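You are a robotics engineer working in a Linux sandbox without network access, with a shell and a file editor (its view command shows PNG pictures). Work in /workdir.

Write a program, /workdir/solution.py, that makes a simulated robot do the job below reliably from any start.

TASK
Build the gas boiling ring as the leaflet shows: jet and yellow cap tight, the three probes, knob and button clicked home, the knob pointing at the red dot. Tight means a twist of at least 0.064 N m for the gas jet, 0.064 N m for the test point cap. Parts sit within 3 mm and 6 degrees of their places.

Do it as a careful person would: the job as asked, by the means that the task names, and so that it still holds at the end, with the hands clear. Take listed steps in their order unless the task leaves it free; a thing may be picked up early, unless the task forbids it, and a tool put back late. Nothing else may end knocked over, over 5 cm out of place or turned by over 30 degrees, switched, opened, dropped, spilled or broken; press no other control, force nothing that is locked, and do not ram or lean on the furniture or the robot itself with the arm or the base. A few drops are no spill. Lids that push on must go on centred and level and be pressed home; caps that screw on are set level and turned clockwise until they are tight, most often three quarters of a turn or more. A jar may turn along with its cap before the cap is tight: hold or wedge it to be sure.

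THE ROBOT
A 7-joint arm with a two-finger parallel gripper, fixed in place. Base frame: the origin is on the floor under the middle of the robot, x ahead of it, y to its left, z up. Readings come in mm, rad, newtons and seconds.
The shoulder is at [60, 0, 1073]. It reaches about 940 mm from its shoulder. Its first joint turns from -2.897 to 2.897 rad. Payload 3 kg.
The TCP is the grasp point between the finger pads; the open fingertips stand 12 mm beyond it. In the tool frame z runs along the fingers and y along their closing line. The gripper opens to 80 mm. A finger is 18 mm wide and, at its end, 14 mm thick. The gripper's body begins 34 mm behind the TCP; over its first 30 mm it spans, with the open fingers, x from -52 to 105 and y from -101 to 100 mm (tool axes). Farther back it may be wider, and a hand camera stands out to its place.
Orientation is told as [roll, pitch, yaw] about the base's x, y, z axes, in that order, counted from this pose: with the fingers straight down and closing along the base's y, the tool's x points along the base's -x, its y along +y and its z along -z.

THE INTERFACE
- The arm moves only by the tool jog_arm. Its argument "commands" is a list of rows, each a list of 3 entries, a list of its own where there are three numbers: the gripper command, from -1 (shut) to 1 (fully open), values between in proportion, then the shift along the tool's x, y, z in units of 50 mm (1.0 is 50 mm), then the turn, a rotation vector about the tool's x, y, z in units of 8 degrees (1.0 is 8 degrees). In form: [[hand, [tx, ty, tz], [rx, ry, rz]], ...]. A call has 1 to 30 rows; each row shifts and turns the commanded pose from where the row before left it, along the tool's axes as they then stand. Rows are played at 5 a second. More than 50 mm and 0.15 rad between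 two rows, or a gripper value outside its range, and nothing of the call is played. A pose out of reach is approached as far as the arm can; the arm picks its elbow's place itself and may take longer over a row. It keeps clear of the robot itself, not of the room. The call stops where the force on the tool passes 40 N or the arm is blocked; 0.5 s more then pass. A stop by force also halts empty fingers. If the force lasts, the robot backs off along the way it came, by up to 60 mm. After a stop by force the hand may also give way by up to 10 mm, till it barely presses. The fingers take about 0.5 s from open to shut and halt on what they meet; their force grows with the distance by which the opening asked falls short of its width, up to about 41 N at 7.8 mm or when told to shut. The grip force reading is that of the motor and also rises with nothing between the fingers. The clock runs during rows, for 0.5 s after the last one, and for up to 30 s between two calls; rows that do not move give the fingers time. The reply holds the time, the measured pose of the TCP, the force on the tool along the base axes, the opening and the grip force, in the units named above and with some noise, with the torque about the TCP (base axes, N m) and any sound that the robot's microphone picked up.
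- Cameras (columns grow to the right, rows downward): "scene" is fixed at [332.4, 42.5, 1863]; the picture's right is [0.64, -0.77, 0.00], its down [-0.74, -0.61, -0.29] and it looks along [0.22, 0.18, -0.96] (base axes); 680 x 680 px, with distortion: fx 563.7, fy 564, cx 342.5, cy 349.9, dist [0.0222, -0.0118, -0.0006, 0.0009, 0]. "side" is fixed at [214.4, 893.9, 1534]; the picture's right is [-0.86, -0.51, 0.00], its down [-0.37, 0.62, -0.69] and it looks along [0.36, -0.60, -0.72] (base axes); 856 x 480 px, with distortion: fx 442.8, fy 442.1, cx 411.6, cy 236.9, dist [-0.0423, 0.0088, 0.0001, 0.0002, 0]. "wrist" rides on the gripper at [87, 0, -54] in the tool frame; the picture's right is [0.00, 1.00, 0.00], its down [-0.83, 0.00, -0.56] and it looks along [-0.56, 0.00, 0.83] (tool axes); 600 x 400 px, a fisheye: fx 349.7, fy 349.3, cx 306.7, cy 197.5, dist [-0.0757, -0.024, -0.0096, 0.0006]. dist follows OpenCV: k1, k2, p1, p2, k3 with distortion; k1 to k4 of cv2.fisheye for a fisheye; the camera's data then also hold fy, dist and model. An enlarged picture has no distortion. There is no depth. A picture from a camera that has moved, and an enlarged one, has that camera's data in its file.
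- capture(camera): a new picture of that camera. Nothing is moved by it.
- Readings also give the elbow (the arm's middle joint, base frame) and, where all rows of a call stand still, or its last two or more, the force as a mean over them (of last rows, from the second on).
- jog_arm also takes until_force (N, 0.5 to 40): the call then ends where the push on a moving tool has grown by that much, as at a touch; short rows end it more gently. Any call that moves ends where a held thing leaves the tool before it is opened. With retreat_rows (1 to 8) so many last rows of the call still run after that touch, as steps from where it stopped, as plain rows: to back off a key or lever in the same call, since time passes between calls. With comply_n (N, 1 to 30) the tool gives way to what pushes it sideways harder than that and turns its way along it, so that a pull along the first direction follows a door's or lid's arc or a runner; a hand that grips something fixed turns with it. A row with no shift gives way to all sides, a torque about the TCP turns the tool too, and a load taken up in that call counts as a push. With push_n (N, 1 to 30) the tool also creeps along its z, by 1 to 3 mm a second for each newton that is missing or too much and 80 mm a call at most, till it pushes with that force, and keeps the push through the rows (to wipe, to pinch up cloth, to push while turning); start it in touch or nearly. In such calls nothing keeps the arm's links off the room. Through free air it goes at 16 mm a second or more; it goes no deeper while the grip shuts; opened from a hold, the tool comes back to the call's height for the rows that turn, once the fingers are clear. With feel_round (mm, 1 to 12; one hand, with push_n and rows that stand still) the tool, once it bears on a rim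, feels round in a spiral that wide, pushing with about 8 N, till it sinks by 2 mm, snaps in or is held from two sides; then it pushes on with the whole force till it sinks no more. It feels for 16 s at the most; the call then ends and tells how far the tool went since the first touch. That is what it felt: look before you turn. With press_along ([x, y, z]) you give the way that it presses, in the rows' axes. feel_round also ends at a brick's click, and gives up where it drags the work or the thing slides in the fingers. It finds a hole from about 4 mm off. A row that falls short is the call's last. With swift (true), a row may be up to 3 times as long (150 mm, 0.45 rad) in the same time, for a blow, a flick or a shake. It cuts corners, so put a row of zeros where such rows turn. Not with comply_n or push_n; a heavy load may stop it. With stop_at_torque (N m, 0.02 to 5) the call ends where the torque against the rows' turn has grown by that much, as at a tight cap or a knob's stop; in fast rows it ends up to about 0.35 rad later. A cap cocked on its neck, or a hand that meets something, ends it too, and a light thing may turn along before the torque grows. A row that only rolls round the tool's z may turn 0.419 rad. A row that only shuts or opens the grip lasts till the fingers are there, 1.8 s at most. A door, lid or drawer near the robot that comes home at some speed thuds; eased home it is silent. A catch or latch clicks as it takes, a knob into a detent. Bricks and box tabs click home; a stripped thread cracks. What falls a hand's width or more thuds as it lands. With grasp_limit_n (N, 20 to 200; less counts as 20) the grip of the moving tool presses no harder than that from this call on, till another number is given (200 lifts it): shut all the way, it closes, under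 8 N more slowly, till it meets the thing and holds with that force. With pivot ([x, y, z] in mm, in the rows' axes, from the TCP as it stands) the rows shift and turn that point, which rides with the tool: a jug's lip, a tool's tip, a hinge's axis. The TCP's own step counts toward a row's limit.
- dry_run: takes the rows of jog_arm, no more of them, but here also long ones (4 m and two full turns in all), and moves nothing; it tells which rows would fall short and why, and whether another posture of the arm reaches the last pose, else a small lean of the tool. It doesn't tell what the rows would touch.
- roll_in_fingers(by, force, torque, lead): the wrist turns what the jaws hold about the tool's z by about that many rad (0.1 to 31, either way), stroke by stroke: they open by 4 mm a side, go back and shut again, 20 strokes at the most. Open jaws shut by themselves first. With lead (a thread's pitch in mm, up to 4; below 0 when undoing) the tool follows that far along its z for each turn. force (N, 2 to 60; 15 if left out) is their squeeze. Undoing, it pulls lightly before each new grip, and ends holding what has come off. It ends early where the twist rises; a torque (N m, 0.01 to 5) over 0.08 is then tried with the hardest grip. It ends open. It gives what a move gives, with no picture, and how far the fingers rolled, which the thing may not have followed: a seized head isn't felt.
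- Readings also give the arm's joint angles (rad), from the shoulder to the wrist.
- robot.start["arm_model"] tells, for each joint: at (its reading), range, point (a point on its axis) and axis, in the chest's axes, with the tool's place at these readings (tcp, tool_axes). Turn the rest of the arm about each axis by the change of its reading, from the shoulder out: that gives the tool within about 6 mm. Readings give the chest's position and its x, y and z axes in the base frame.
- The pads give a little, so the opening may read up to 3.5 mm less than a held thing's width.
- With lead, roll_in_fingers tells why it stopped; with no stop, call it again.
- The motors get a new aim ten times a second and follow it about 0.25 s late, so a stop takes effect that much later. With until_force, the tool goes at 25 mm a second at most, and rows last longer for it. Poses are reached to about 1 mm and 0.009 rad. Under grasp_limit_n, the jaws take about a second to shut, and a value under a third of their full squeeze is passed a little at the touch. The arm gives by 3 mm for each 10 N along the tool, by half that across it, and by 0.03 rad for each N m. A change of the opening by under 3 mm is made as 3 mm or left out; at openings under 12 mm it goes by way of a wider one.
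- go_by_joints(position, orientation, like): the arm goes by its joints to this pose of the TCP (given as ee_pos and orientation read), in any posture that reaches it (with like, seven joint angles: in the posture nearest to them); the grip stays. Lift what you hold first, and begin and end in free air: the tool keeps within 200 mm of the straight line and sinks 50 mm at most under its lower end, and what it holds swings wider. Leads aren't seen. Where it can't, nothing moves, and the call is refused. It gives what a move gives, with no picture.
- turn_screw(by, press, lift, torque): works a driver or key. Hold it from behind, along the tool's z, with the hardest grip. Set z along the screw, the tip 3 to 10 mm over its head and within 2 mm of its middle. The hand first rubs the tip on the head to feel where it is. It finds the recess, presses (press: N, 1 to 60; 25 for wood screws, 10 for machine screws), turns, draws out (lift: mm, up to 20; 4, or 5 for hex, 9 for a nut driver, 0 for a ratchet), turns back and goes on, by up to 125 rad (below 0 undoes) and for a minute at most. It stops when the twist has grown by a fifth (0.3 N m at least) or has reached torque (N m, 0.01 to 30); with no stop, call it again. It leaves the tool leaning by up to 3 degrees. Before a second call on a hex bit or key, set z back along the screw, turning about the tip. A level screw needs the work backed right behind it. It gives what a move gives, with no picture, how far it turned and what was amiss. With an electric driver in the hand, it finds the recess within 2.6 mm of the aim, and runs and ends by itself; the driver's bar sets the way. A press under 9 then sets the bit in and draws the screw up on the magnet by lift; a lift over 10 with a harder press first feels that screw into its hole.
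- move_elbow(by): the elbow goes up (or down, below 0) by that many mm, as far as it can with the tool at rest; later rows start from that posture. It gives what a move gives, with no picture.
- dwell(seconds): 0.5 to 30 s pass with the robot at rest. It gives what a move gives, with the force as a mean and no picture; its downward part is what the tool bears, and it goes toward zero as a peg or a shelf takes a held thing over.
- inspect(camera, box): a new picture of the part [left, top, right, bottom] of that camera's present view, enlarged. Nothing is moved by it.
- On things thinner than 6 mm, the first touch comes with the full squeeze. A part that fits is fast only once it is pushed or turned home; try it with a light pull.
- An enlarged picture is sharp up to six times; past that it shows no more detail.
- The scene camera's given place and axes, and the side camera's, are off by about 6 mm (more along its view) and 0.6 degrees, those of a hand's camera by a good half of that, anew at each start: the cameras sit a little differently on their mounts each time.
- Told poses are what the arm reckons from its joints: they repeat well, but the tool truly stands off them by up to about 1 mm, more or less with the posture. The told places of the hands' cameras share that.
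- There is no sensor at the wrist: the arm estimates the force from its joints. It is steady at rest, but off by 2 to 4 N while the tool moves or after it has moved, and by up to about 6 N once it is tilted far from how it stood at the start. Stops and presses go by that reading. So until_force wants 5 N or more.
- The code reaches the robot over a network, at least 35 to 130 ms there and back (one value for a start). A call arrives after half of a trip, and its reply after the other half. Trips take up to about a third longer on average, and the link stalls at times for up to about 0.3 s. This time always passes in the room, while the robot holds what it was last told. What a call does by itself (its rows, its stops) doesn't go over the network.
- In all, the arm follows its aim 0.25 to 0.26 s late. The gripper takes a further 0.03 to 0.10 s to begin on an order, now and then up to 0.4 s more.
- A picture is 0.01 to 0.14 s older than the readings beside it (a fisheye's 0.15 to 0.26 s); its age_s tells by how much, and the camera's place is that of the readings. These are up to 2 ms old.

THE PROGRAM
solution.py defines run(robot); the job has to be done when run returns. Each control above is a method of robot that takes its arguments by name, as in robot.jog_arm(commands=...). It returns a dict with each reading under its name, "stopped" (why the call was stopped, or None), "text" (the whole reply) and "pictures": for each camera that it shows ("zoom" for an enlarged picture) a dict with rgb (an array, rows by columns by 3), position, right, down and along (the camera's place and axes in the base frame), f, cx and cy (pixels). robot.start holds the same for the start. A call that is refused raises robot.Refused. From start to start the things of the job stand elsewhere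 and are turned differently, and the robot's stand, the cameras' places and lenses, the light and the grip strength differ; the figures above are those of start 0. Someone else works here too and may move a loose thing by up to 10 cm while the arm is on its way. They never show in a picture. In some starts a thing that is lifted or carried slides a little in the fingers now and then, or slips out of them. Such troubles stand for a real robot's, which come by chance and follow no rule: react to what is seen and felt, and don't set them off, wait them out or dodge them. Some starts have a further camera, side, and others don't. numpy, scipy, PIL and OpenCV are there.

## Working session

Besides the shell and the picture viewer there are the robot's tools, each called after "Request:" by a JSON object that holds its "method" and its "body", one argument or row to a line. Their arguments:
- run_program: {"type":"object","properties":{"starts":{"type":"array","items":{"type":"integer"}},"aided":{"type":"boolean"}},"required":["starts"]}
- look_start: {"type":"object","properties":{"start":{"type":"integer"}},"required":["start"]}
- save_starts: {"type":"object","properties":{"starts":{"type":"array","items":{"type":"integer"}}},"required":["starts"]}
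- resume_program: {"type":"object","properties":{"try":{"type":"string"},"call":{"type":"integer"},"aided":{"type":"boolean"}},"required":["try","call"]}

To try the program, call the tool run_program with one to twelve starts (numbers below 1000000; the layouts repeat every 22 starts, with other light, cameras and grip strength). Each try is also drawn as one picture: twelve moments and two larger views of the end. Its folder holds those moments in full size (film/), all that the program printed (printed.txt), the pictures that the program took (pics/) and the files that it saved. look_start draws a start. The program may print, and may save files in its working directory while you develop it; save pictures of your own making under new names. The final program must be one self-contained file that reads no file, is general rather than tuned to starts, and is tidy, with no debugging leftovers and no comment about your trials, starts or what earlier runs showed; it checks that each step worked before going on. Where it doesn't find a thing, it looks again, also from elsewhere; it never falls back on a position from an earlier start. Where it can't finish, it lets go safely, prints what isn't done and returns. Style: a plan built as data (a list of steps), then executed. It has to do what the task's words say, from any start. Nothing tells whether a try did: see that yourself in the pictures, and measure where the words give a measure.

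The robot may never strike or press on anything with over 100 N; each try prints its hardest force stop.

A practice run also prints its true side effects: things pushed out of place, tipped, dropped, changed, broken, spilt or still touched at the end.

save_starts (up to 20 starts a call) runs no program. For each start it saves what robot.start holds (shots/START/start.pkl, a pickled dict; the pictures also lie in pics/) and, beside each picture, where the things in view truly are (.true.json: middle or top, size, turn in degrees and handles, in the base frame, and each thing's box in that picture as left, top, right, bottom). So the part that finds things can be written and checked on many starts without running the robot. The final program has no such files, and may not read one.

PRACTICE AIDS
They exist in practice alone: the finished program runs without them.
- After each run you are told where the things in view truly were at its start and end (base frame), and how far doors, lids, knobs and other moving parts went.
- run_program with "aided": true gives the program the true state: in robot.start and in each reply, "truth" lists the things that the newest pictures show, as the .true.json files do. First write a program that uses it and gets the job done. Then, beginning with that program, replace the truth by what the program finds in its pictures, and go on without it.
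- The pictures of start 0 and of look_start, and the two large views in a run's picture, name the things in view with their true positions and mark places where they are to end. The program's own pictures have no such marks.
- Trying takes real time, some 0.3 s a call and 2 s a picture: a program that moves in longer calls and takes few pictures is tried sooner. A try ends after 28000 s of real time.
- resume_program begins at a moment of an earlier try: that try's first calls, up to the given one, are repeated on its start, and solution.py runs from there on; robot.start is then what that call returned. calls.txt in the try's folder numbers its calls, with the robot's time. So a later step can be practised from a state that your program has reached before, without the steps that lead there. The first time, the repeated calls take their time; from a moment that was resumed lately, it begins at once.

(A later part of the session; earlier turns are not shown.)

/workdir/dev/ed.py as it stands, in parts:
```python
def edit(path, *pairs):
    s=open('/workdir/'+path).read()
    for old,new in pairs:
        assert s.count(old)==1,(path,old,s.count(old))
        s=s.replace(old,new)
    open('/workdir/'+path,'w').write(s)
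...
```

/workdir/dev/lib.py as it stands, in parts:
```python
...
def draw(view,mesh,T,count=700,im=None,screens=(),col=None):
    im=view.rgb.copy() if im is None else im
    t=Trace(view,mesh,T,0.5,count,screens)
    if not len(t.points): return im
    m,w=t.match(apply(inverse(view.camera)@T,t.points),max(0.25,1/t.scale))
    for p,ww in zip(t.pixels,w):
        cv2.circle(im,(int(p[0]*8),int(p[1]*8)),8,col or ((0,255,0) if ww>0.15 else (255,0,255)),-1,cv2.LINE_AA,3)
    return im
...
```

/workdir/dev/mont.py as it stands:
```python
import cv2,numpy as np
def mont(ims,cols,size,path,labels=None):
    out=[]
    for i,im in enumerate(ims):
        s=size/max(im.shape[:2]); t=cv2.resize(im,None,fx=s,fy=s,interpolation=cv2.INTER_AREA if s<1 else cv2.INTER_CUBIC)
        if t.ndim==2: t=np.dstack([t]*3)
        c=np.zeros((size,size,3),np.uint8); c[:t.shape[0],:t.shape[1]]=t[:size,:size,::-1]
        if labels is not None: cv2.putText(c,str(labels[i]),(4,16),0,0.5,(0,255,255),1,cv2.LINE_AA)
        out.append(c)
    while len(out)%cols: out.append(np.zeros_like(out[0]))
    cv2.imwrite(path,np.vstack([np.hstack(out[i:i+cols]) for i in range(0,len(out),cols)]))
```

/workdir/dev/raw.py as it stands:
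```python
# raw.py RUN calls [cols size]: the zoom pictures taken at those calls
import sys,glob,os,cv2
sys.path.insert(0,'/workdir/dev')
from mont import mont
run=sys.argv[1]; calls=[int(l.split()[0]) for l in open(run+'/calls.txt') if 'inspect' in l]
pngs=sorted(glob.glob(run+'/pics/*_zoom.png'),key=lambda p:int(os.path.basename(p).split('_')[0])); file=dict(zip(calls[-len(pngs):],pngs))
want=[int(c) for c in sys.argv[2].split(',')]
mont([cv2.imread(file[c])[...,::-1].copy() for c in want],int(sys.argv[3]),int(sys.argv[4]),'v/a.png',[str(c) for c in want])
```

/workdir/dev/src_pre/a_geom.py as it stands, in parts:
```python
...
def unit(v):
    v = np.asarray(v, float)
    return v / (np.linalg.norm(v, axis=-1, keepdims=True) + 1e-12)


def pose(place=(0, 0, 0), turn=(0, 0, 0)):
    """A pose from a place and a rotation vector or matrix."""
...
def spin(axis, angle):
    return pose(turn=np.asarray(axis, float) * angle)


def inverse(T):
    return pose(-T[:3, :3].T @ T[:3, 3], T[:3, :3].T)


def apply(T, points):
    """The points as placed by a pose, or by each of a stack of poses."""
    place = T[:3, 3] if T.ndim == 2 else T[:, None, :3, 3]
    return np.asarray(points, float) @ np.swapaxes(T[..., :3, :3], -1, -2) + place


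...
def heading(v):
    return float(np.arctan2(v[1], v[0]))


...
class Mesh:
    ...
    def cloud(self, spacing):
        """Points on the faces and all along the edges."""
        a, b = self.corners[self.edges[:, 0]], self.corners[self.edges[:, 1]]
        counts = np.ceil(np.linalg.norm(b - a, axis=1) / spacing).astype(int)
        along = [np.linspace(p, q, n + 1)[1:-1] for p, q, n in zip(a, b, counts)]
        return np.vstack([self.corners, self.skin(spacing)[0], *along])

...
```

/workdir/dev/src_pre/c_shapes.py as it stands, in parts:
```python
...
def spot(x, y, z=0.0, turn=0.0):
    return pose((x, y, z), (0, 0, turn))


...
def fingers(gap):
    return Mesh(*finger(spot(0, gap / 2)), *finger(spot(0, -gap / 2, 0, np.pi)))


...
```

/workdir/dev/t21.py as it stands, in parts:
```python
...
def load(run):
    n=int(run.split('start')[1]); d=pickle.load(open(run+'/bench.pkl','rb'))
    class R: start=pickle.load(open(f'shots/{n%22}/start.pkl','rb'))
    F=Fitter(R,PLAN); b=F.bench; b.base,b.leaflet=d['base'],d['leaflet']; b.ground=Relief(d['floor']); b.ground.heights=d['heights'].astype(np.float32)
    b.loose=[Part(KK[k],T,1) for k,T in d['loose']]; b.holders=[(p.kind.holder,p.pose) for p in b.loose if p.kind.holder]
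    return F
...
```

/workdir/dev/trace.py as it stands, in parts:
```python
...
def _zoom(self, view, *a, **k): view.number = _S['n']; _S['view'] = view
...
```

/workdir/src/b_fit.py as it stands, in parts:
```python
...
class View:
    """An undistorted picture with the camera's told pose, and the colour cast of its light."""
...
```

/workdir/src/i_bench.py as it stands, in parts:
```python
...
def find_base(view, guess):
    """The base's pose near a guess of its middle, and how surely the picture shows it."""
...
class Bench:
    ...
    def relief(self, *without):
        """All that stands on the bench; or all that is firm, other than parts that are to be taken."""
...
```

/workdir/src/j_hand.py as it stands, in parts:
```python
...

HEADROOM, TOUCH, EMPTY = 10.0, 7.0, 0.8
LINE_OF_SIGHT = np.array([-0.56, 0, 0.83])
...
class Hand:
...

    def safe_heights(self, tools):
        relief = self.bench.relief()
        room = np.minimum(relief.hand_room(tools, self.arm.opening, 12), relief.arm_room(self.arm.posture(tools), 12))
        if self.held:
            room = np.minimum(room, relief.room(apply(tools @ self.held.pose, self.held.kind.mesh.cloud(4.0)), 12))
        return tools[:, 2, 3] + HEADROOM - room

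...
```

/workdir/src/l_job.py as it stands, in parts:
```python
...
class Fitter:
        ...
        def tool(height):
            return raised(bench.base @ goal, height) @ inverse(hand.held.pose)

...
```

```bash
cd /workdir && cp dev/solution_048.py solution.py && ls runs/049_start69/pics runs/050_start69/pics; python dev/raw.py runs/048_start69 222,233,257,238 2 700; cat src/k_scout.py | sed -n '95,216p'
```

```text
runs/049_start69/pics:
263_wrist.json
263_wrist.png
264_side.json
264_side.png
265_scene.json
265_scene.png

runs/050_start69/pics:
265_wrist.json
265_wrist.png
266_side.json
266_side.png
267_scene.json
267_scene.png
                              self.bench.screens(part.middle, part))
        seen = self.bench.admits(Part(kind, T, scores[-1]))
        if seen:
            part.pose, part.score = T, scores[-1]
        return seen

    def examine(self, part, views=()):
        """A close picture of the part from another side than the given ones, or None if it is not where noted.

        The place of a part with no score is a mere guess."""
        size = part.kind.mesh.size
        view = self.look(part.middle, 190 + 0.5 * size, 45 + 0.55 * size, unlike=[*views, *self.fruitless])
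        if not part.score:
            view.known = [other for other in self.bench.loose + self.bench.built() if other is not part]
        if self.refine(part, [*views, view], 20 if part.score else 20 + size / 4):
            return view
        view.kept.clear()
        self.fruitless = [view, *self.fruitless[:2]]
        return None

    def locate(self, kind, choose):
        """The loose part of that kind that the function chooses, with a fresh picture of it."""
        bench = self.bench
        for _ in range(2 * len(SURVEYS) + 1):
            parts = [part for part in bench.loose if part.kind is kind]
            if not parts:
                self.survey(True)
                continue
            part = choose(parts)
            view = self.examine(part)
            if view and part.score < RIVAL:
                view = self.examine(part, [view])
            if view:
                return part, view
            view = self.look(part.middle, 330, 190, 0.35)
            bench.loose.remove(part)
            self.collect([view], True)
        raise Hitch(f'the {kind.name} is not to be seen')

    def follow_base(self, view):
        """Sets the base's pose anew from a close picture."""
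        bench, hand = self.bench, self.hand
        start = raised(bench.base, self.plate - bench.base[2, 3])
        screens = bench.screens(bench.base[:3, 3]) + ([(hand.held.kind.mesh, hand.carried)] if hand.held else [])
        T, support = fit(BASE, start, [view], [3, 3, 0.4, 1e-3, 1e-3, 0.01], (4, 2.5, 1.5, 1, 0.7), screens, 600)
        if support[0] < 0.28:
            wider = fit(BASE, start, [view], [15, 15, 0.4, 1e-3, 1e-3, 0.05], np.geomspace(16, 0.7, 8), screens, 600)
            T, support = max((T, support), wider, key=lambda pair: pair[1][0])
        if support[0] < 0.17:
            self.find_site()
            self.survey(False)
            raise Hitch('the base has moved')
        bench.base = T

    def gauge(self, doubt=0.1):
        """Measures how the part sits in the fingers; gives the picture.

        It is taken to have sunk or swung only where the picture bears that out better by more than the doubt."""
        held = self.hand.held
        kind, wide = held.kind, held.kind is SPILL_RING
        if self.hand.has_slid():
            raise Hitch(f'the {kind.name} has slid from its hold')
        view = self.eyes.zoom(self.hand.arm.tool[:3, 3] + 0.3 * (self.hand.carried - self.hand.arm.tool)[:3, 3], 100)
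        frame = pose(view.tool[:3, 3], (heading(view.tool[:3, 1]) - np.pi / 2) * Z)
        before = inverse(frame) @ view.tool @ held.pose
        deepest = min(apply(before, kind.mesh.corners)[:, 2].max() + 13, 26)

        def best_of(sinks, swings, turns, spread):
            for sink, angle, turn, twist in itertools.product(sinks, swings, turns, kind.twists):
                start = frame @ pose(-sink * Z, angle * Y) @ spin(Z, turn) @ before @ twist
                colour, odds = kind.colour(start[2, 3]), -0.005 * min(abs(sink), 12) - 0.1 * abs(angle)
                T, support = fit(kind.mesh, start, [view], spread, (3, 1.8, 1, 0.6), frame=frame, colour=colour)
                yield likeness(kind, kind.mesh, T, [view], support)[0] + odds, T

        score, T = max(best_of([0], [0], [0], [0.8, 0.7, 1.2, 0.02, 0.003, 0.1]), key=lambda pair: pair[0])
        for sinks, swings in (((0, 3, -2), (0, 0.15, -0.15)), (np.arange(0, deepest, 4), np.arange(-1.35, 1.4, 0.3))):
            turns = (0, -0.07, 0.07, -0.14, 0.14) if wide else (0,)
            spread = [0.25, 0.7, 2.5, 0.08 if wide else 0.02, 0.1, 0.1]
            other = max(best_of(sinks, swings, turns, spread), key=lambda pair: pair[0])
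            if other[0] > score + (0 if wide else doubt * ramp(score, 0, 2 * SEEN)):
                score, T = other
            if score > 2 * SEEN:
                break
        if score < 0.7 * SEEN:
            raise Hitch(f'the {kind.name} is not seen in the fingers')
        T = inverse(view.tool) @ T
        held.pose = T if kind.order == 1 else T @ spin(Z, -rotvec(inverse(held.pose) @ T)[2])
        return view

    def seat_of(self, step, views):
        """Where the step's part is found near its seat, in the base's frame, and how surely."""
        bench, kind = self.bench, step.kind
        seat = bench.base @ step.seat
        screens = [(other.kind.mesh, bench.base @ at) for other, at in bench.fitted.items() if other is not step]
        screens.append((BASE, bench.base))

        def best_of(starts, spread, reaches):
            for start in starts:
                T, supports = fit(kind.mesh, start, views, spread, reaches, screens, colour=kind.colour(seat[2, 3]))
                yield likeness(kind, kind.mesh, T, views, supports, screens).mean(), T

        starts = [raised(seat @ turn, height) for height in (0, 3.5, step.mouth) for turn in kind.twists]
        score, T = max(best_of(starts, [0.7, 0.7, 3, 0.05, 0.05, 0.2], (2.5, 1.5, 1, 0.6)), key=lambda pair: pair[0])
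        if score < SURE and step.fix == 'lay':
            starts = [shifted(seat, far * level(way) + 4 * Z) for far in (5, 11) for way in circle(6)]
            other = max(best_of(starts, [4, 4, 3, 0.08, 0.08, 0.2], (5, 3, 1.5, 1, 0.6)), key=lambda pair: pair[0])
            if other[0] > score + 0.06:
                score, T = other
        return inverse(bench.base) @ T, score

    def verify(self, step, view):
        """Whether the step's part sits in its place, and its pose; a doubt is settled from another side."""
        kind, views = step.kind, [view]
        while True:
            at, score = self.seat_of(step, views)
            miss = inverse(step.seat) @ at
            turn = np.linalg.norm(rotvec(miss)) if kind.order == 1 else angle_between(miss[:3, 2], Z)
            seated = np.linalg.norm(miss[:2, 3]) < 2.4 and -4 < miss[2, 3] < 2 and turn < 0.08
            if len(views) > 1 or seated and score > 0.25:
                return seated and score > SEEN, at
            middle = apply(self.bench.base @ step.seat, kind.mesh.middle)
            views.append(self.look(middle, 190, 60 + 0.4 * kind.mesh.size, 0.7, views))
```

View /workdir/v/a.png

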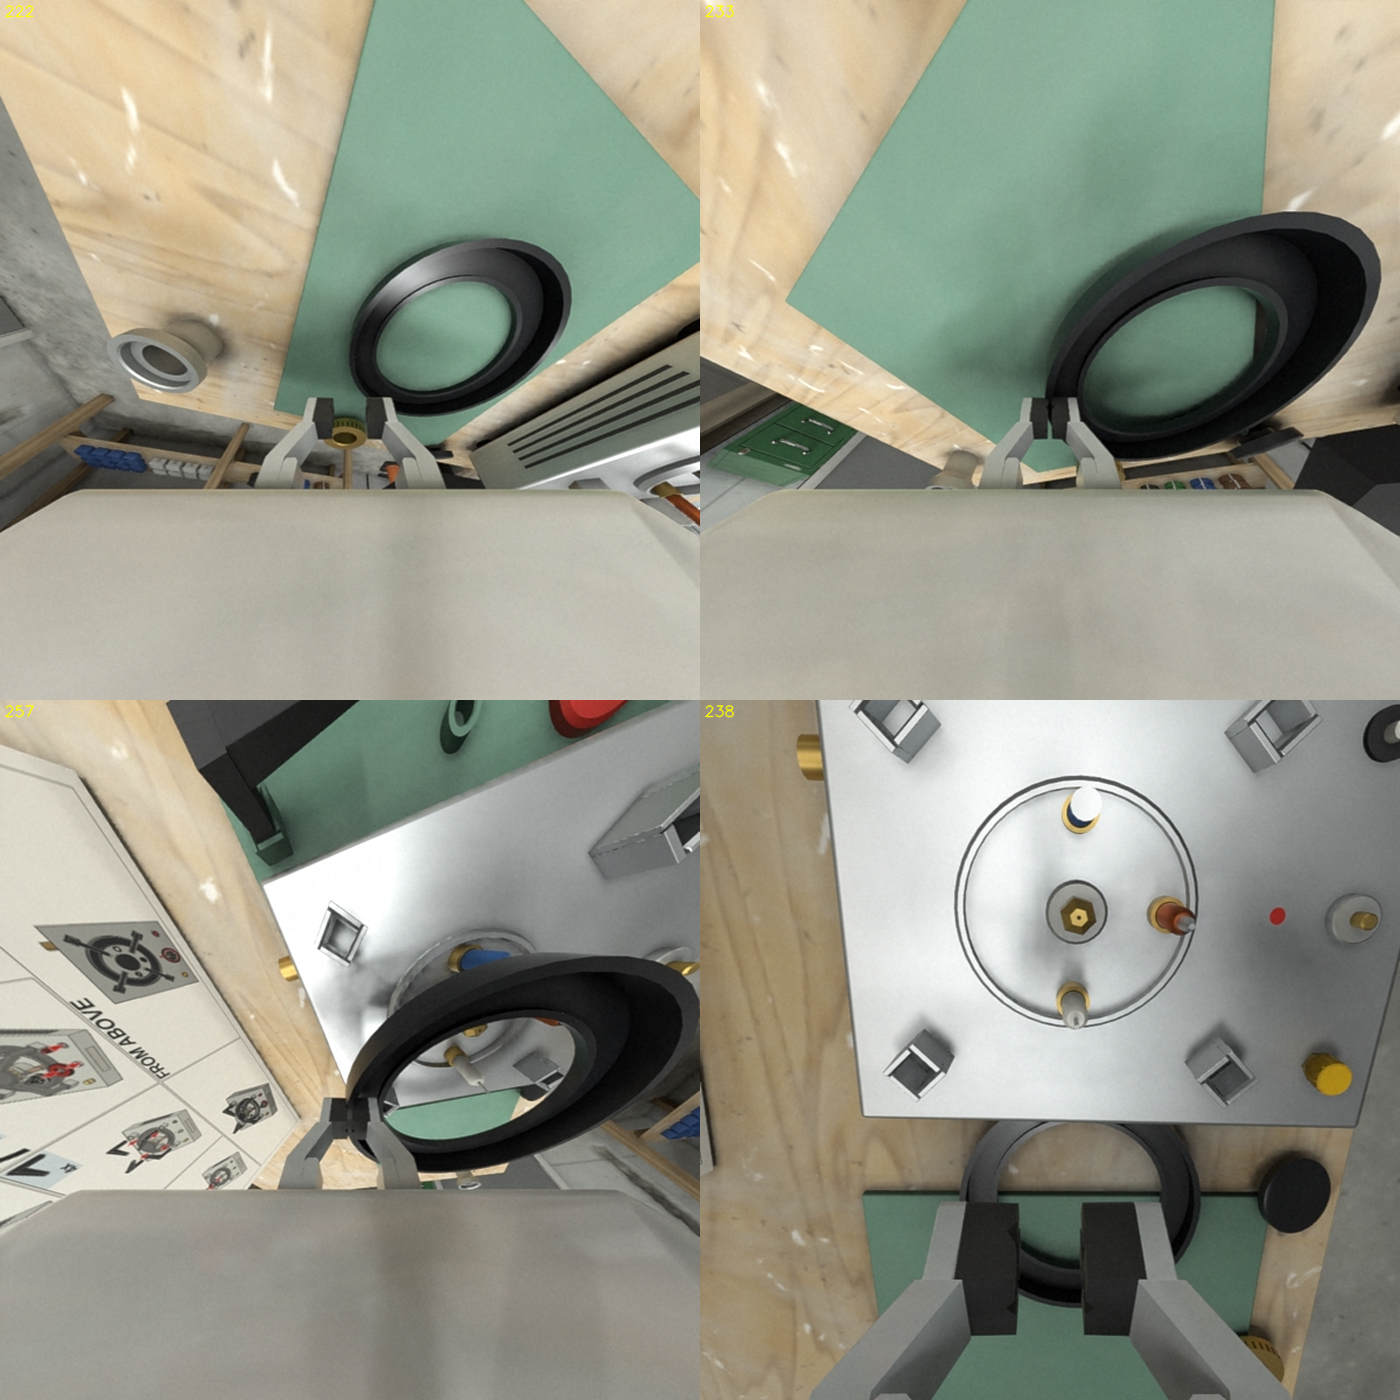

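```bash
cd /workdir && cat dev/lib.py; cat src/f_eyes.py; sed -n 1,95p src/k_scout.py; cat runs/048_start69/pics/265_zoom.json
```

```text
import glob,pickle,sys,os,json,time
sys.path.insert(0,'/workdir/dev')
from mont import mont
for _f in sorted(glob.glob('/workdir/src/*.py')):
    exec(compile(open(_f).read(),_f,'exec'))
np.set_printoptions(precision=2,suppress=True,linewidth=170)
def draw(view,mesh,T,count=700,im=None,screens=(),col=None):
    im=view.rgb.copy() if im is None else im
    t=Trace(view,mesh,T,0.5,count,screens)
    if not len(t.points): return im
    m,w=t.match(apply(inverse(view.camera)@T,t.points),max(0.25,1/t.scale))
    for p,ww in zip(t.pixels,w):
        cv2.circle(im,(int(p[0]*8),int(p[1]*8)),8,col or ((0,255,0) if ww>0.15 else (255,0,255)),-1,cv2.LINE_AA,3)
    return im
def asview(d):
    v=View.__new__(View); v.cast=(0,0); v.known=[]; v.__dict__.update(d); v.kept={}; return v
def loadlog(run):
    log,truth=pickle.load(open(run+'/log.pkl','rb')); return [(n,asview(d)) for n,d in log],truth


# ---------------------------------------------------------------- the cameras

class Eyes:
    """Takes enlarged pictures with the hand's camera, and picks the places to take them from."""

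    def __init__(self, arm):
        self.arm, self.lens = arm, arm.robot.start['pictures']['wrist']
        self.rig = inverse(arm.tool) @ View(self.lens).told
        self.mount, self.cast = np.eye(4), (0, 0)

    def pixel(self, point):
        """Where a point lies in the camera's distorted picture, and the pixels to a mm there."""
        lens, seen = self.lens, apply(inverse(self.arm.tool @ self.rig), point)
        matrix = np.array([[lens['f'], 0, lens['cx']], [0, lens.get('fy', lens['f']), lens['cy']], [0, 0, 1]])
        project = cv2.fisheye.projectPoints if lens.get('model') == 'fisheye' else cv2.projectPoints
        distortion = np.array(lens.get('dist', [0] * 4), float)
        pixel = project(seen.reshape(1, 1, 3), np.zeros(3), np.zeros(3), matrix, distortion)[0]
        return pixel.ravel(), lens['f'] / np.linalg.norm(seen)

    def zoom(self, point, radius):
        """A picture of what lies within the radius of the point."""
        size = np.array(self.lens['rgb'].shape[1::-1])
        pixel, scale = self.pixel(point)
        half = min(max(radius * scale, 34), size.min() / 2)
        middle = np.clip(pixel, half, size - half)
        box = np.rint([*(middle - half), *(middle + half)]).astype(int).tolist()
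        view = View(self.arm.call('inspect', camera='wrist', box=box)['pictures']['zoom'], self.mount, self.cast,
                    opening=self.arm.opening)
        view.tool = view.told @ inverse(self.rig)
        return view

    def viewpoint(self, relief, point, distance, slant, unlike=()):
        """A free tool pose that aims the camera at the point, from another side than the given views."""
        choices = itertools.product((0.8, 1, 1.3, 1.7), circle(12), (1.1, 0.8, 0.5, 0.25, 0, -0.3))
        stretch, yaws, pitches = np.array(list(choices)).T
        tools = np.array([spin(Z, yaw) @ spin(Y, pitch) @ DOWN for yaw, pitch in zip(yaws, pitches)])
        looks = (tools @ self.rig)[:, :3]
        eyes = point - (distance * stretch)[:, None] * looks[:, :, 2]
        tools[:, :3, 3] = eyes - looks[:, :, 3]
        posture, now = self.arm.posture(tools), self.arm.posture(self.arm.tool)
        cost = (2 * posture.strain + 3 * (np.arccos(-looks[:, 2, 2]) - slant) ** 2 + 2 * np.abs(stretch - 1)
                + 0.6 * pitches ** 2 + 0.1 * np.abs(posture.roll - now.roll) + 3 * relief.screens(eyes, point))
        cost[np.minimum(relief.hand_room(tools, self.arm.opening, 16, 5), relief.arm_room(posture, 16)) < 15] = np.inf
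        for view in unlike:
            cost += 2 * ramp(looks[:, :, 2] @ unit(point - view.eye), 0.75, 1.0)
        if np.isinf(cost.min()):
            raise Hitch('there is no place to look from')
        return tools[np.argmin(cost)]


# ---------------------------------------------------------------- looking

SURVEYS = ([(-450, -110, 0.35), (-260, -10, 0.35), (260, -40, 0.35), (450, -50, 0.35), (500, 90, 0)],
           [(-330, -190, 0.35), (-400, 80, 0.35), (380, 100, 0.2), (330, -180, 0.35), (0, -200, 0.35)],
           [(-560, -60, 0.35), (-230, 120, 0.2), (0, 0, 0.2), (230, 120, 0.2), (560, -100, 0.35)])


class Scout:
    """Looks with the hand's camera, and keeps what is known of the bench up to date."""

    def __init__(self, hand, kinds):
        self.hand, self.bench, self.eyes, self.kinds = hand, hand.bench, Eyes(hand.arm), kinds
        self.surveys, self.fruitless = iter(6 * SURVEYS), []

    def look(self, point, distance, radius, slant=0.45, unlike=()):
        self.hand.approach(self.eyes.viewpoint(self.bench.relief(), point, distance, slant, unlike))
        return self.eyes.zoom(point, radius)

    def find_site(self):
        """Finds the base and the leaflet behind it, and how the camera sits."""
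        bench, arm = self.bench, self.hand.arm
        for azimuth in (0, 0.45, -0.45, 0.9, -0.9, 1.35, -1.35, 0.2, -0.2, 0.7, -0.7):
            guess = arm.shoulder * [1, 1, 0] + 600 * level(azimuth) + (BENCH_HEIGHT + PLATE) * Z
            base, score = find_base(self.look(guess, 560, 300, 0.3), guess)
            if score > 0.27:
                break
        else:
            raise Hitch('the base is not to be seen')
        bench.base = base
        over = self.look(bench.place(0, 60) + PLATE * Z, 560, 300, 0.3)
        bench.base = find_base(over, base[:3, 3])[0]
        self.eyes.cast = over.cast = colour_cast(bench.base, [over])
        over.kept.clear()
        front = pose(bench.place(0, 143), heading(bench.place(1, 0) - bench.place(0, 0)) * Z)
        leaflet, score = find_leaflet(over, front)
        bench.leaflet = [leaflet] if score > 0.25 else [front @ spot(x, 10) for x in (-150, 150)]
        bench.furnish(Relief(BENCH_HEIGHT + 100))
        if not self.hand.held:
            arm.set_jaws(30)
        views = []
        for slant in (0.6, 0.6, 0.3):
            views.append(self.look(apply(bench.base, (0, -30, 0)), 240, 150, slant, views))
        bench.base, self.eyes.mount, score = calibrate(bench.base, views)
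        if score < 0.2:
            raise Hitch('the base is not clearly seen')
        self.plate, self.eyes.cast = bench.base[2, 3], colour_cast(bench.base, [over, *views])

    def missing(self):
        """The kinds of the parts whose places are not known."""
        wanted = list(self.kinds)
        for part in self.bench.loose + self.bench.built() + [self.hand.held]:
            if part and part.kind in wanted:
                wanted.remove(part.kind)
        return wanted

    def collect(self, views, fallen):
        """Notes the missing parts that the pictures show; a doubtful or contested one gets a closer look."""
        bench, wanted = self.bench, self.missing()
        blocks = bench.blocks(90 if fallen else 30)
        parts = find_parts(views, bench.ground, blocks, wanted, bench.loose + bench.built(), fallen)
        parts = [part for part in parts if bench.admits(part, FAINT)]
        bench.loose += parts
        contested = {kind for kind in wanted if sum(part.kind is kind for part in parts) > wanted.count(kind)}
        for part in parts:
            if (part.score < SURE or part.kind in contested) and not self.examine(part):
                part.score = 0
        for part in sorted(parts, key=lambda part: -part.score):
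            if not part.score or part.kind not in wanted:
                bench.loose.remove(part)
                continue
            wanted.remove(part.kind)
            bench.note_holder(part)

    def survey(self, fallen):
        """Looks the bench over, from other places each time."""
        bench = self.bench
        views = [self.look(bench.place(right, away), 420, 250, slant) for right, away, slant in next(self.surveys, [])]
        if bench.ground.floor > self.plate:
            bench.furnish(map_ground(views, self.plate - PLATE))
        self.collect(views, fallen)

    def stock(self):
        """Finds the loose parts; looks again for those that do not stand as they should."""
        self.hand.arm.set_jaws(80)
        for fallen in (False, True):
            if self.missing():
                self.survey(fallen)

    def refine(self, part, views, radius):
        """Sets the part's pose from the pictures, if the last one shows it; tells whether it does."""
        kind = part.kind
        T, scores = recognise(kind, views, part.middle, radius, self.bench.ground, (False, True), [part.pose],
                              self.bench.screens(part.middle, part))
{"position": [632.0, 447.1, 847.9], "right": [-0.5242, -0.8497, -0.0572], "down": [-0.7197, 0.4061, 0.5632], "along": [-0.4554, 0.3363, -0.8243], "f": 139.9, "cx": 299.8, "cy": 299.8, "age_s": 0.163}
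```

```bash
cd /workdir && cat src/g_parts.py src/e_relief.py
```

```text
# ---------------------------------------------------------------- the parts and the ways to hold them

STANCES = np.array([spin(Z, yaw) @ spin(Y, lean) @ spin(X, cant) @ DOWN for yaw in circle(24)
                    for lean in np.radians([0, -15, 15, -25, 25, -35, 35, -45, 45])
                    for cant in (0, -0.25, 0.25, -0.48, 0.48)])


@dataclass(eq=False)
class Hold:
    """The tool's pose in a part's frame, the part's width there, how poor a hold it is, and the jaws' spare room.

    A makeshift hold has an entry of its own: the fingers come down askew, and turn the part as they shut."""
    at: np.ndarray
    width: float
    cost: float
    gap: float = 16
    entry: np.ndarray = None

    @property
    def opening(self):
        return min(self.width + self.gap, 80)

    def tools(self, part):
        """Where the tool may go to take the part."""
        return part.pose @ (part.kind.spins @ self.at if self.entry is None else self.entry[None])

    def spares(self, mesh):
        """Whether the open hand keeps clear of the part itself."""
        x, y, z = apply(inverse(self.at), mesh.cloud(4.0)).T
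        return z.min() > -32 and not np.any((np.abs(x) < 12.5) & (np.abs(y) > self.opening / 2 - 3) & (z < 13.5))


def holds(width, band, best, turns=(0,), aside=0.0, offsets=(0,), leans=(0, 15, 25, 35, 45, 55), cost=0.0,
          above=-np.inf):
    """The holds across a band of a part's height, with the hand leaning about the jaws' closing line."""
    found = []
    line = np.linspace(*band, 41)[:, None] * Z
    for lean, offset, height in itertools.product(np.unique([leans, np.negative(leans)]), offsets,
                                                  np.arange(best - 9, best + 10, 1.5)):
        at = pose((offset, 0, height)) @ spin(Y, np.radians(lean)) @ DOWN
        x, _, z = apply(inverse(at), line).T
        touch = np.mean((np.abs(x) < 8.5) & (z > -5.5) & (z < 11)) * (band[1] - band[0])
        if touch >= 3 and apply(at, fingers(0).corners)[:, 2].min() > above:
            poor = (cost + 6 / touch + (lean / 30) ** 2 + 0.02 * abs(lean)
                    + 0.15 * abs(offset) + 0.08 * abs(height - best))
            found += [Hold(spot(0, aside, 0, turn) @ at, width, poor) for turn in turns]
    return found


def pinch(kind, turns, point, faces, within):
    """For the tool so turned in a part's frame, with a point of the part at those places within the pads: its poses
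    as it comes, its poses once the part has turned one of the faces to the pads, the part's widths, and that turn."""
    cloud, closing = kind.mesh.cloud(2.5) - point, turns[:, :3, 1]
    x, y, z = np.moveaxis(cloud[np.linalg.norm(cloud, axis=1) < 45] @ turns[:, :3, :3] + within[:, None], -1, 0)
    met = (np.abs(x) < 9.5) & (np.abs(z) < 11.7)
    low, high = np.min(y, axis=1, where=met, initial=0), np.max(y, axis=1, where=met, initial=0)
    lines = faces[np.argmax(closing @ faces.T, axis=1)]
    skews = np.arccos(np.clip(dot(lines, closing), -1, 1))
    entries, ats = turns.copy(), turns.copy()
    squaring = Rotation.from_rotvec(unit(np.cross(closing, lines)) * skews[:, None])
    ats[:, :3, :3] = squaring.as_matrix() @ turns[:, :3, :3]
    middles = point + closing * (low + high)[:, None] / 2
    for tools in (entries, ats):
        tools[:, :3, 3] = middles - np.einsum('nij,nj->ni', tools[:, :3, :3], within)
    return entries, ats, 4 * np.ceil((high - low) / 4), skews


@functools.lru_cache(4)
def makeshift(kind, *turn):
    """Batches of holds from any side on a part that lies so turned; they serve to move it out of a tight place."""
    lie, alone, found = pose(turn=turn), Relief(-200), []
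    alone.add(kind.mesh, lie)
    down = unit(STANCES[:, 2, :3] * [-1, 0, -1])
    tips = np.max(down @ fingers(0).corners.T, axis=1)
    for (point, faces), depth in itertools.product(kind.pinches, (9, 4.8, 2.5)):
        within = down * (tips - depth)[:, None]
        entries, ats, widths, skews = pinch(kind, inverse(lie) @ STANCES, point, faces, within)
        costs = (16 + 6 * skews + 4 * (1 + STANCES[:, 2, 2]) + 8 * STANCES[:, 2, 1] ** 2 + 6 / depth
                 + 0.04 * np.linalg.norm(point - kind.mesh.middle))
        sound = (widths < 70) & (skews < np.where(widths > 44, 0.3, 1.1)) & (np.abs(within[:, 0]) < 7.6)
        for gap, width in itertools.product((14, 7), np.unique(widths[sound])):
            which = np.flatnonzero(sound & (widths == width))
            found += [Hold(ats[index], width, costs[index] + 28 / gap, gap, entries[index])
                      for index in which[alone.hand_room(lie @ entries[which], width + gap, 2, 3) > 0]]
    return batched(found, 200)


def batched(holds, size):
    """The holds in batches of one width and opening each, the best first."""
    batches = []
    for _, group in itertools.groupby(sorted(holds, key=lambda hold: (hold.width, hold.gap, hold.cost)),
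                                      lambda hold: (hold.width, hold.gap)):
        group = list(group)
        batches += [tuple(group[first:first + size]) for first in range(0, len(group), size)]
    return sorted(batches, key=lambda batch: batch[0].cost)


@dataclass(eq=False)
class Kind:
    """A sort of part: z is its axis, and its foot is at z = 0."""
    name: str
    paint: str
    mesh: Mesh
    holds: list
    falls: tuple
    order: int = 0
    holder: Mesh = None
    stub: Mesh = None
    share: float = 0.5
    prone_holds: list = ()
    pinches: list = ()

    def __post_init__(self):
        self.batches, self.prone_batches = batched(self.holds, 12), batched(self.prone_holds, 48)
        self.least = max(0.96 * min(hold.width for hold in self.holds) - 3.7, 1)
        self.twists = [spin(Z, angle / self.order) for angle in circle(3)] if self.order > 1 else [np.eye(4)]
        self.spins = np.array([spin(Z, angle) for angle in circle(self.order or 24)])
        height, foot = self.mesh.corners[:, 2].max(), self.mesh.corners[self.mesh.corners[:, 2] < 0.1, 0].max()
        self.tipping = np.arctan2(foot, self.mesh.core(200)[:, 2].mean())
        faces = np.array([level(angle) for angle in circle(48)] + [Z, -Z] * (not self.holder))
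        self.pinches = self.pinches or [(share * height * Z, faces) for share in (0.15, 0.3, 0.45, 0.6, 0.8)]

    def colour(self, height):
        """The paint to know it by at that height; white does not stand out over the base's steel."""
        return 'steel' if self.paint == 'white' and height > BENCH_HEIGHT + 50 else self.paint

    def shown(self, T):
        """What is to be seen of it on the bench, where it stands in a holder if it needs one."""
        return self.stub if self.holder and T[2, 2] > 0.9 else self.mesh

    def squared(self, T):
        """The same pose of a round part, turned about its axis so that its y lies level."""
        return T if self.order else T @ spin(Z, heading(T[2, :2]))

    @functools.cache
    def lies(self, fallen, flat=True):
        """The ways it may be turned as it rests on the bench, on its foot or otherwise."""
        if fallen:
            ways = circle(0 if flat else 6 if self.order == 1 else 2) + np.pi / 2
            tilts = [np.eye(4)] + [spin(level(way), angle) for way in ways for angle in (0.3, 0.6)]
            return [spin(Z, yaw) @ tilt @ fall for fall in self.falls for tilt in tilts
                    for yaw in circle(1 if (tilt @ fall)[2, 2] < -0.99 and not self.order else 24)]
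        tilts = [np.eye(4)] + [spin(level(way), 0.3) for way in circle(0 if flat else 6)]
        return [tilt @ spin(Z, yaw / (self.order or 1)) for tilt in tilts
                for yaw in circle(24 // self.order if self.order else 1)]


def bored(radius, height, bevel):
    return lathe([(0, 10), (4.3, 10), (4.3, 1), (5.3, 0), (radius, 0), (radius, height - bevel),
                  (radius - bevel, height), (0, height)], 24)


def probe(name, paint, tip):
    sleeve = [(6, 11.6), (6, 38), (4, 41), *tip]
    return Kind(name, paint, Mesh(lathe([(0, 0), (4.5, 0), (4.5, 11.6), *sleeve], 16)),
                holds(12, (12, 38), 33, leans=(0, 15, 30, 45)) + holds(12, (12, 38), 28, **LYING), (ON_SIDE,),
                holder=PROBE_HOLDER, stub=Mesh(lathe([(0, 11.6), *sleeve], 16)), share=0.3)


def pan_rest(foot):
    return Mesh(block((-7, 7), (-7, 7), (foot, 80.5)),
                prism([(-73.9, 72), (-7, 58.9), (-7, 80.6), (-70.8, 80.6), (-73.9, 78.7)], -6, 6, spin(X, np.pi / 2)))


def prone_holds(mesh):
    """The holds on a pan rest that lies on its side: across its post, and across the depth of its arm."""
    arm, across = pose((0, 0, 73), -np.pi / 2 * Y) @ spin(Z, np.pi / 2), (np.pi / 2, -np.pi / 2)
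    flat = dict(offsets=(-9.5, -7.5, 7.5, 9.5), leans=(65, 90), cost=3.0)
    found = holds(14, (10, 58), 38, across, **LYING) + holds(14, (0, 58), 18, across, **flat)
    found += [Hold(arm @ hold.at, hold.width, hold.cost + abs(hold.at[2, 3] - 40) / 20)
              for best in (34, 52) for hold in holds(14, (25, 72), best, BOTH_WAYS, **flat)]
    return [hold for hold in found if hold.spares(mesh)]


ON_SIDE, UPSIDE_DOWN = spin(Y, np.pi / 2), spin(Y, np.pi)
LYING = dict(offsets=(-10, -8.5, -7, -5.5, -4, 4, 5.5, 7, 8.5, 10), leans=(*range(30, 66, 5), 90), cost=1.0)
BOTH_WAYS = (0, np.pi)

YELLOW_CAP = Kind('test point cap', 'yellow', Mesh(bored(9, 15, 1)),
                  holds(18, (0, 14), 15) + holds(18, (0, 14), 12, **LYING), (ON_SIDE, UPSIDE_DOWN))
JET = Kind('gas jet', 'brass',
           Mesh(lathe([(0, 10), (4.3, 10), (4.3, 1), (5.3, 0), (8.5, 0), (8.5, 16), (4, 20), (0, 20)], 6)),
           holds(16, (0, 16), 14) + holds(16, (0, 16), 12, **LYING), (ON_SIDE,), 6)
IGNITER = probe('igniter', 'white', [(1, 41), (1, 53), (0, 53)])
THERMOCOUPLE = probe('thermocouple', 'copper', [(2.6, 41), (2.6, 50), (1.2, 56), (0, 56)])
PILOT = probe('pilot burner', 'blue', [(6, 47.1), (6, 50), (0, 50)])
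SPILL_RING = Kind('spill ring', 'black', Mesh(lathe([(60.8, 0), (86.7, 0), (86.7, 17.6), (82, 17.6), (82, 2.8),
                                                     (64.75, 2.8), (64.75, 6.2), (60.8, 6.2)], 48)),
                  holds(4.2, (3, 17.6), 19.5, BOTH_WAYS, aside=84.3, leans=(0, 15, 30), above=7.4), (UPSIDE_DOWN,))
BODY = Kind('burner body', 'steel', Mesh(lathe([(15.5, 0), (21, 0), (21, 26), (23, 34), (29, 34), (29, 44), (23.7, 44),
                                                (22.5, 42.8), (22.5, 36), (15.5, 36)])),
            holds(58, (34, 44), 42), (spin(Y, 1.33), UPSIDE_DOWN))
FLAME_RING = Kind('flame ring', 'brass',
                  Mesh(lathe([(16, 0), (21, 0), (21, 7), (29, 7), (29, 19), (17, 19), (16, 18)])),
                  holds(58, (7, 19), 19.5), (UPSIDE_DOWN,))
BURNER_CAP = Kind('burner cap', 'black',
                  Mesh(lathe([(0, 0), (15, 0), (15, 5.7), (29, 5.7), (29, 13.2), (18, 15.5), (0, 16)])),
                  holds(58, (5.7, 13.2), 16.5), (UPSIDE_DOWN,))
PAN_REST = Kind('pan rest', 'black', pan_rest(0), holds(14, (30, 80.5), 73, BOTH_WAYS),
                (spin(X, np.pi / 2), spin(X, -np.pi / 2), spin(Y, -0.82)), 1, REST_HOLDER, pan_rest(22),
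                prone_holds=prone_holds(pan_rest(0)),
                pinches=[(height * Z, np.array([X, -X, Y, -Y])) for height in range(5, 78, 12)]
                + [(73 * Z - along * X, np.array([Z, -Z, Y, -Y])) for along in range(20, 70, 12)])
BEZEL = Kind('knob bezel', 'red', Mesh(lathe([(12.5, 0), (28, 0), (28, 6), (26, 8), (12.5, 8)])),
             holds(56, (0, 6), 12.8), (UPSIDE_DOWN,))
KNOB = Kind('gas knob', 'black', Mesh(bored(20, 13, 2), block((-5, 5), (-18.6, 18.6), (13, 28.2)),
                                      block((-1.6, 1.6), (3.9, 17.1), (28, 28.3))),
            holds(10, (13, 28.2), 26, (np.pi / 2, -np.pi / 2), above=14)
            + holds(40, (0, 11), 14, circle(12), leans=(0, 20), cost=1.5),
            (spin(Y, 2.25), spin(Y, -2.25), UPSIDE_DOWN), 1)
BUTTON = Kind('spark button', 'red', Mesh(bored(9, 16, 2)),
              holds(18, (0, 14), 15) + holds(18, (0, 14), 12, **LYING), (ON_SIDE, UPSIDE_DOWN))


# ---------------------------------------------------------------- the bench as a height map

class Relief:
    """The height of whatever stands on the bench, on a grid round the robot."""

    CELL, COUNT, CORNER = 2.0, 1200, -1200.0

    def __init__(self, floor):
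        self.floor, self.heights = floor, np.full((self.COUNT, self.COUNT), floor, np.float32)
        self.soft, self._swollen = np.zeros_like(self.heights, bool), {}

    def copy(self, firm=False):
        """The same heights, or those that are left where loose folds of cloth give way."""
        other = Relief(self.floor)
        other.heights[:] = np.where(self.soft & firm, np.minimum(self.heights, self.floor + CLOTH_CORE), self.heights)
        return other

    def cells(self, points):
        index = np.clip(np.rint((points[..., :2] - self.CORNER) / self.CELL), 0, self.COUNT - 1).astype(int)
        return index[..., 0], index[..., 1]

    def add(self, mesh, T):
        points = apply(T, mesh.cloud(1.3))
        np.maximum.at(self.heights, self.cells(points), points[:, 2].astype(np.float32))
        self._swollen = {}

    def swollen(self, margin):
        if margin not in self._swollen:
            size = 2 * round(margin / self.CELL) + 1
            shape = cv2.getStructuringElement(cv2.MORPH_ELLIPSE if size < 20 else cv2.MORPH_RECT, (size, size))
            self._swollen[margin] = cv2.dilate(self.heights, shape)
        return self._swollen[margin]

    def under(self, points, margin=2):
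        """The greatest height within the margin of each point."""
        return self.swollen(margin)[self.cells(np.asarray(points))]

    def support(self, point):
        """The height of the flat on which a thing at that point would lie."""
        return float(np.median(self.heights[self.cells(point + 14 * np.array([level(a) for a in circle(9)]))]))

    def around(self, point, radius):
        """Some cells within the radius of the point."""
        return self.cells(point + radius * np.array([level(a) * share for a in circle(16) for share in (0.5, 1)]))

    def is_flat(self, point, radius):
        return np.ptp(self.heights[self.around(point, radius)]) < 0.5

    def lowest(self, point, radius):
        """The least height at which something could lie within the radius of the point."""
        cells = self.around(point, radius)
        return self.floor if self.soft[cells].any() else float(self.heights[cells].min())

    def bears(self, points, middle):
        """Whether a thing made up of the points touches the heights on all sides of its middle."""
        feet = points[points[:, 2] < self.under(points, 4) + 3] - middle
        return all(np.any(feet @ level(way) > -3) for way in circle(8))

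    def buries(self, points):
        """The share of the points that lie deep in something firm."""
        return np.mean((points[:, 2] < self.under(points, 0) - 20) & ~self.soft[self.cells(points)])

    def room(self, points, margin):
        """How far each set of points could sink before it meets something within the margin."""
        return np.min(points[..., 2] - self.under(points, margin), axis=-1)

    def hand_room(self, tools, opening, margin, every=1):
        """The same for the hand at each of the tool poses, judged by every so many of its points."""
        return np.minimum(self.room(apply(tools, fingers(round(opening)).cloud(3.0)[::every]), margin),
                          self.room(apply(tools, PALM[::every]), margin + 2) - 1.5)

    def arm_room(self, posture, margin):
        """The same for the wrist and the forearm."""
        return self.room((posture.joints[:, :, None] + JOINT).reshape(len(posture.joints), -1, 3), margin + 10) - 8

    def screens(self, eyes, point):
        """Whether something stands between each eye and the point."""
        way = unit(eyes - point)[:, None] * np.arange(14, 200, 3)[:, None]
        return self.room(point + way, 2) < 0
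```

```bash
cd /workdir && sed -n 1,70p src/b_fit.py; grep -n "^def \|^class " src/h_find.py src/b_fit.py
```

```text
# ---------------------------------------------------------------- pictures and edge fitting

VIVID = ('red', 'yellow', 'brass', 'copper', 'blue', 'white')


class View:
    """An undistorted picture with the camera's told pose, and the colour cast of its light."""

    def __init__(self, picture, mount=None, cast=(0, 0), tool=None, opening=None):
        self.rgb = np.ascontiguousarray(picture['rgb'])
        self.f, self.middle = picture['f'], np.array([picture['cx'], picture['cy']])
        axes = np.array([picture['right'], picture['down'], picture['along']], float).T
        self.told = pose(picture['position'], Rotation.from_matrix(axes).as_matrix())
        self.camera = self.told if mount is None else self.told @ mount
        self.cast, self.tool, self.opening = cast, tool, opening
        self.size = np.array(self.rgb.shape[1::-1])
        self.known, self.kept = [], {}

    @property
    def eye(self):
        return self.camera[:3, 3]

    def flatten(self, points):
        return points[..., :2] / np.maximum(points[..., 2:], 1e-3) * self.f + self.middle

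    def project(self, points):
        return self.flatten(apply(inverse(self.camera), points))

    def rays(self, pixels):
        flat = (np.asarray(pixels, float) - self.middle) / self.f
        return unit(np.concatenate([flat, np.ones_like(flat[..., :1])], axis=-1)) @ self.camera[:3, :3].T

    def on_plane(self, pixels, height):
        rays = self.rays(pixels)
        return self.eye + rays * (height - self.eye[2]) / np.minimum(rays[..., 2:], -1e-3)

    def scale(self, point):
        """Pixels to a mm at that point."""
        return self.f / max(apply(inverse(self.camera), point)[2], 1.0)

    def inside(self, pixels, margin=0.0):
        return np.all((pixels >= margin) & (pixels <= self.size - 1 - margin), axis=-1)

    def sees(self, points, screens):
        """Which of the points are hidden by none of the screens, each a mesh with its pose."""
        seen = np.ones(len(points), bool)
        for mesh, T in screens:
            seen[seen] = ~mesh.hides(apply(inverse(T), self.eye), apply(inverse(T), points[seen]))
        return seen

    def cover(self, mesh, T, margin=3):
        """The pixels that the solids cover, and so many more round them."""
        mask = np.zeros(self.rgb.shape[:2], np.uint8)
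        corners = np.rint(self.project(apply(T, mesh.corners))).clip(-9999, 9999).astype(np.int32)
        for triangle in corners[mesh.triangles]:
            cv2.fillConvexPoly(mask, triangle, 1)
        return cv2.dilate(mask, np.ones((2 * margin + 1, 2 * margin + 1), np.uint8)) > 0

    def smooth(self, sigma, colour=None):
        """The picture blurred, with a like contrast in dark and light parts; a vivid paint is a layer of its own."""
        sigma = round(2 ** (round(2 * np.log2(sigma)) / 2), 2)
        key = sigma, colour if colour in VIVID else None
        if key not in self.kept and key[1]:
            self.kept[key] = np.dstack([self.smooth(sigma), 70 * cv2.GaussianBlur(paint(self, colour), (0, 0), sigma)])
        elif key not in self.kept:
            self.kept[key] = 20 * np.sqrt(cv2.GaussianBlur(self.rgb.astype(np.float32), (0, 0), sigma) + 8)

src/h_find.py:10:def hues(rgb):
src/h_find.py:16:def paint(view, name):
src/h_find.py:44:def paint_at(view, name, points):
src/h_find.py:51:def hand_screens(view):
src/h_find.py:55:def fit(mesh, T, views, spread, reaches, screens=(), count=220, frame=None, colour=None):
src/h_find.py:77:def halo(view, mesh, T):
src/h_find.py:88:def expanse(view, mesh, T):
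src/h_find.py:93:def search(view, shape, poses, radius, step, colour='clear', share=0.5):
src/h_find.py:123:def paint_share(view, mesh, T, name, screens=()):
src/h_find.py:130:def resting(kind, turn, place, ground):
src/h_find.py:140:def sweep(view, kind, ground, blocks, turns):
src/h_find.py:159:def likeness(kind, mesh, T, views, supports, screens=()):
src/h_find.py:167:def stands_out(view, mesh, T, screens):
src/h_find.py:185:def pointed(T, views):
src/h_find.py:192:def recognise(kind, views, place, radius, ground, fallen, known=(), screens=(), keen=True):
src/b_fit.py:8:class View:
src/b_fit.py:89:class Trace:
src/b_fit.py:149:def adjust(traces, seen, values, spread, reach, centre=0.0, rounds=5):
```

```bash
cd /workdir && cat > dev/t60.py <<'E'
from lib import *
run='runs/048_start69'
calls=[int(l.split()[0]) for l in open(run+'/calls.txt') if 'inspect' in l]
pngs=sorted(glob.glob(run+'/pics/*_zoom.png'),key=lambda p:int(os.path.basename(p).split('_')[0])); file=dict(zip(calls[-len(pngs):],pngs))
def V(c):
    d=json.load(open(file[c][:-3]+'json')); d['rgb']=cv2.imread(file[c])[...,::-1]; return View(d)
w=json.load(open(run+'/pics/000_wrist.json'))
for c in (238,240):
    v=V(c); T,s=find_base(v,np.array([563,181,810.6])); print(c,T[:3,3],np.degrees(heading(T[:3,0])),s)
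rig=np.eye(4); rig[:3,0]=[0,1,0]; rig[:3,1]=unit(np.array([-0.83,0,-0.56])); rig[:3,2]=unit(np.array([-0.56,0,0.83])); rig[:3,3]=[87,0,-54]
ims=[]
for c in (222,233,257):
    v=V(c); tool=v.told@inverse(rig); print(c,'tool',tool[:3,3],tool[:3,2],tool[:3,1])
    if c==222: ims.append(v.rgb); continue
    best=(0,None)
    for a in np.arange(-0.3,0.31,0.07):
      for b in (-0.3,0,0.3):
        for sink in (0,5,10):
            start=tool@pose(sink*Z)@spin(X,a)@spin(Y,b)@inverse(spot(0,-84.3,19.5)@DOWN)
            T,s=fit(SPILL_RING.mesh,start,[v],[2,2,3,0.1,0.1,0.001],(4,3,1.8,1,0.6))
            if s[0]>best[0]: best=(s[0],T)
    T=best[1]; print(c,best[0],'ring in room',T[:3,3],T[:3,2],'in tool',(inverse(tool)@T)[:3,3],(inverse(tool)@T)[:3,2])
    ims.append(draw(v,SPILL_RING.mesh,T))
mont(ims,3,600,'v/a.png',['','',''])
E
cd /workdir && OMP_NUM_THREADS=1 python dev/t60.py
```

```text
238 [545.85 151.9  810.46] -91.24210313278161 0.5430837857133416
240 [545.93 152.1  809.4 ] -91.22737613711519 0.41941572026942014
222 tool [519.4  570.97 826.76] [-0. -0. -1.] [ 0.38 -0.92  0.  ]
233 tool [559.29 495.54 794.5 ] [ 0.03  0.05 -1.  ] [-0.52 -0.85 -0.06]
233 0.25889539151940416 ring in room [517.59 425.95 756.34] [-0.05 -0.1   0.99] in tool [ 1.24 83.17 33.46] [-0.    0.06 -1.  ]
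257 tool [643.06 157.57 893.04] [-0.    0.01 -1.  ] [-0.96  0.29  0.01]
257 0.422137789580735 ring in room [564.51 185.47 869.1 ] [-0.02  0.    1.  ] in tool [-3.57 83.15 24.4 ] [-0.    0.03 -1.  ]
```

```bash
cd /workdir && cp -r src dev/src_048 && python - <<'E'
import sys; sys.path.insert(0,'dev')
from ed import edit
edit('src/j_hand.py',
("HEADROOM, TOUCH, EMPTY = 10.0, 7.0, 0.8","HEADROOM, SAG, TOUCH, EMPTY = 10.0, 14.0, 7.0, 0.8"),
("""    def safe_heights(self, tools):
        relief""","""    def safe_heights(self, tools):
        \"\"\"How high each tool pose has to be for passing over things, even if the held part sags in the fingers.\"\"\"
        relief"""),
("""            room = np.minimum(room, relief.room(apply(tools @ self.held.pose, self.held.kind.mesh.cloud(4.0)), 12))
""","""            load = apply(tools @ self.held.pose, self.held.kind.mesh.cloud(4.0))
            room = np.minimum(room, relief.room(load, 12) - SAG)
"""))
E
grep -n "HEADROOM\|safe_heights" src/*.py dev/trace.py; python dev/build.py dev/trace.py; python -c "import solution"
```

```text
src/j_hand.py:5:HEADROOM, SAG, TOUCH, EMPTY = 10.0, 14.0, 7.0, 0.8
src/j_hand.py:65:    def safe_heights(self, tools):
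src/j_hand.py:72:        return tools[:, 2, 3] + HEADROOM - room
src/j_hand.py:77:        height = max(height, self.safe_heights(tool[None])[0] - tool[2, 3])
src/j_hand.py:88:        heights = self.safe_heights(way)
2498 lines
```

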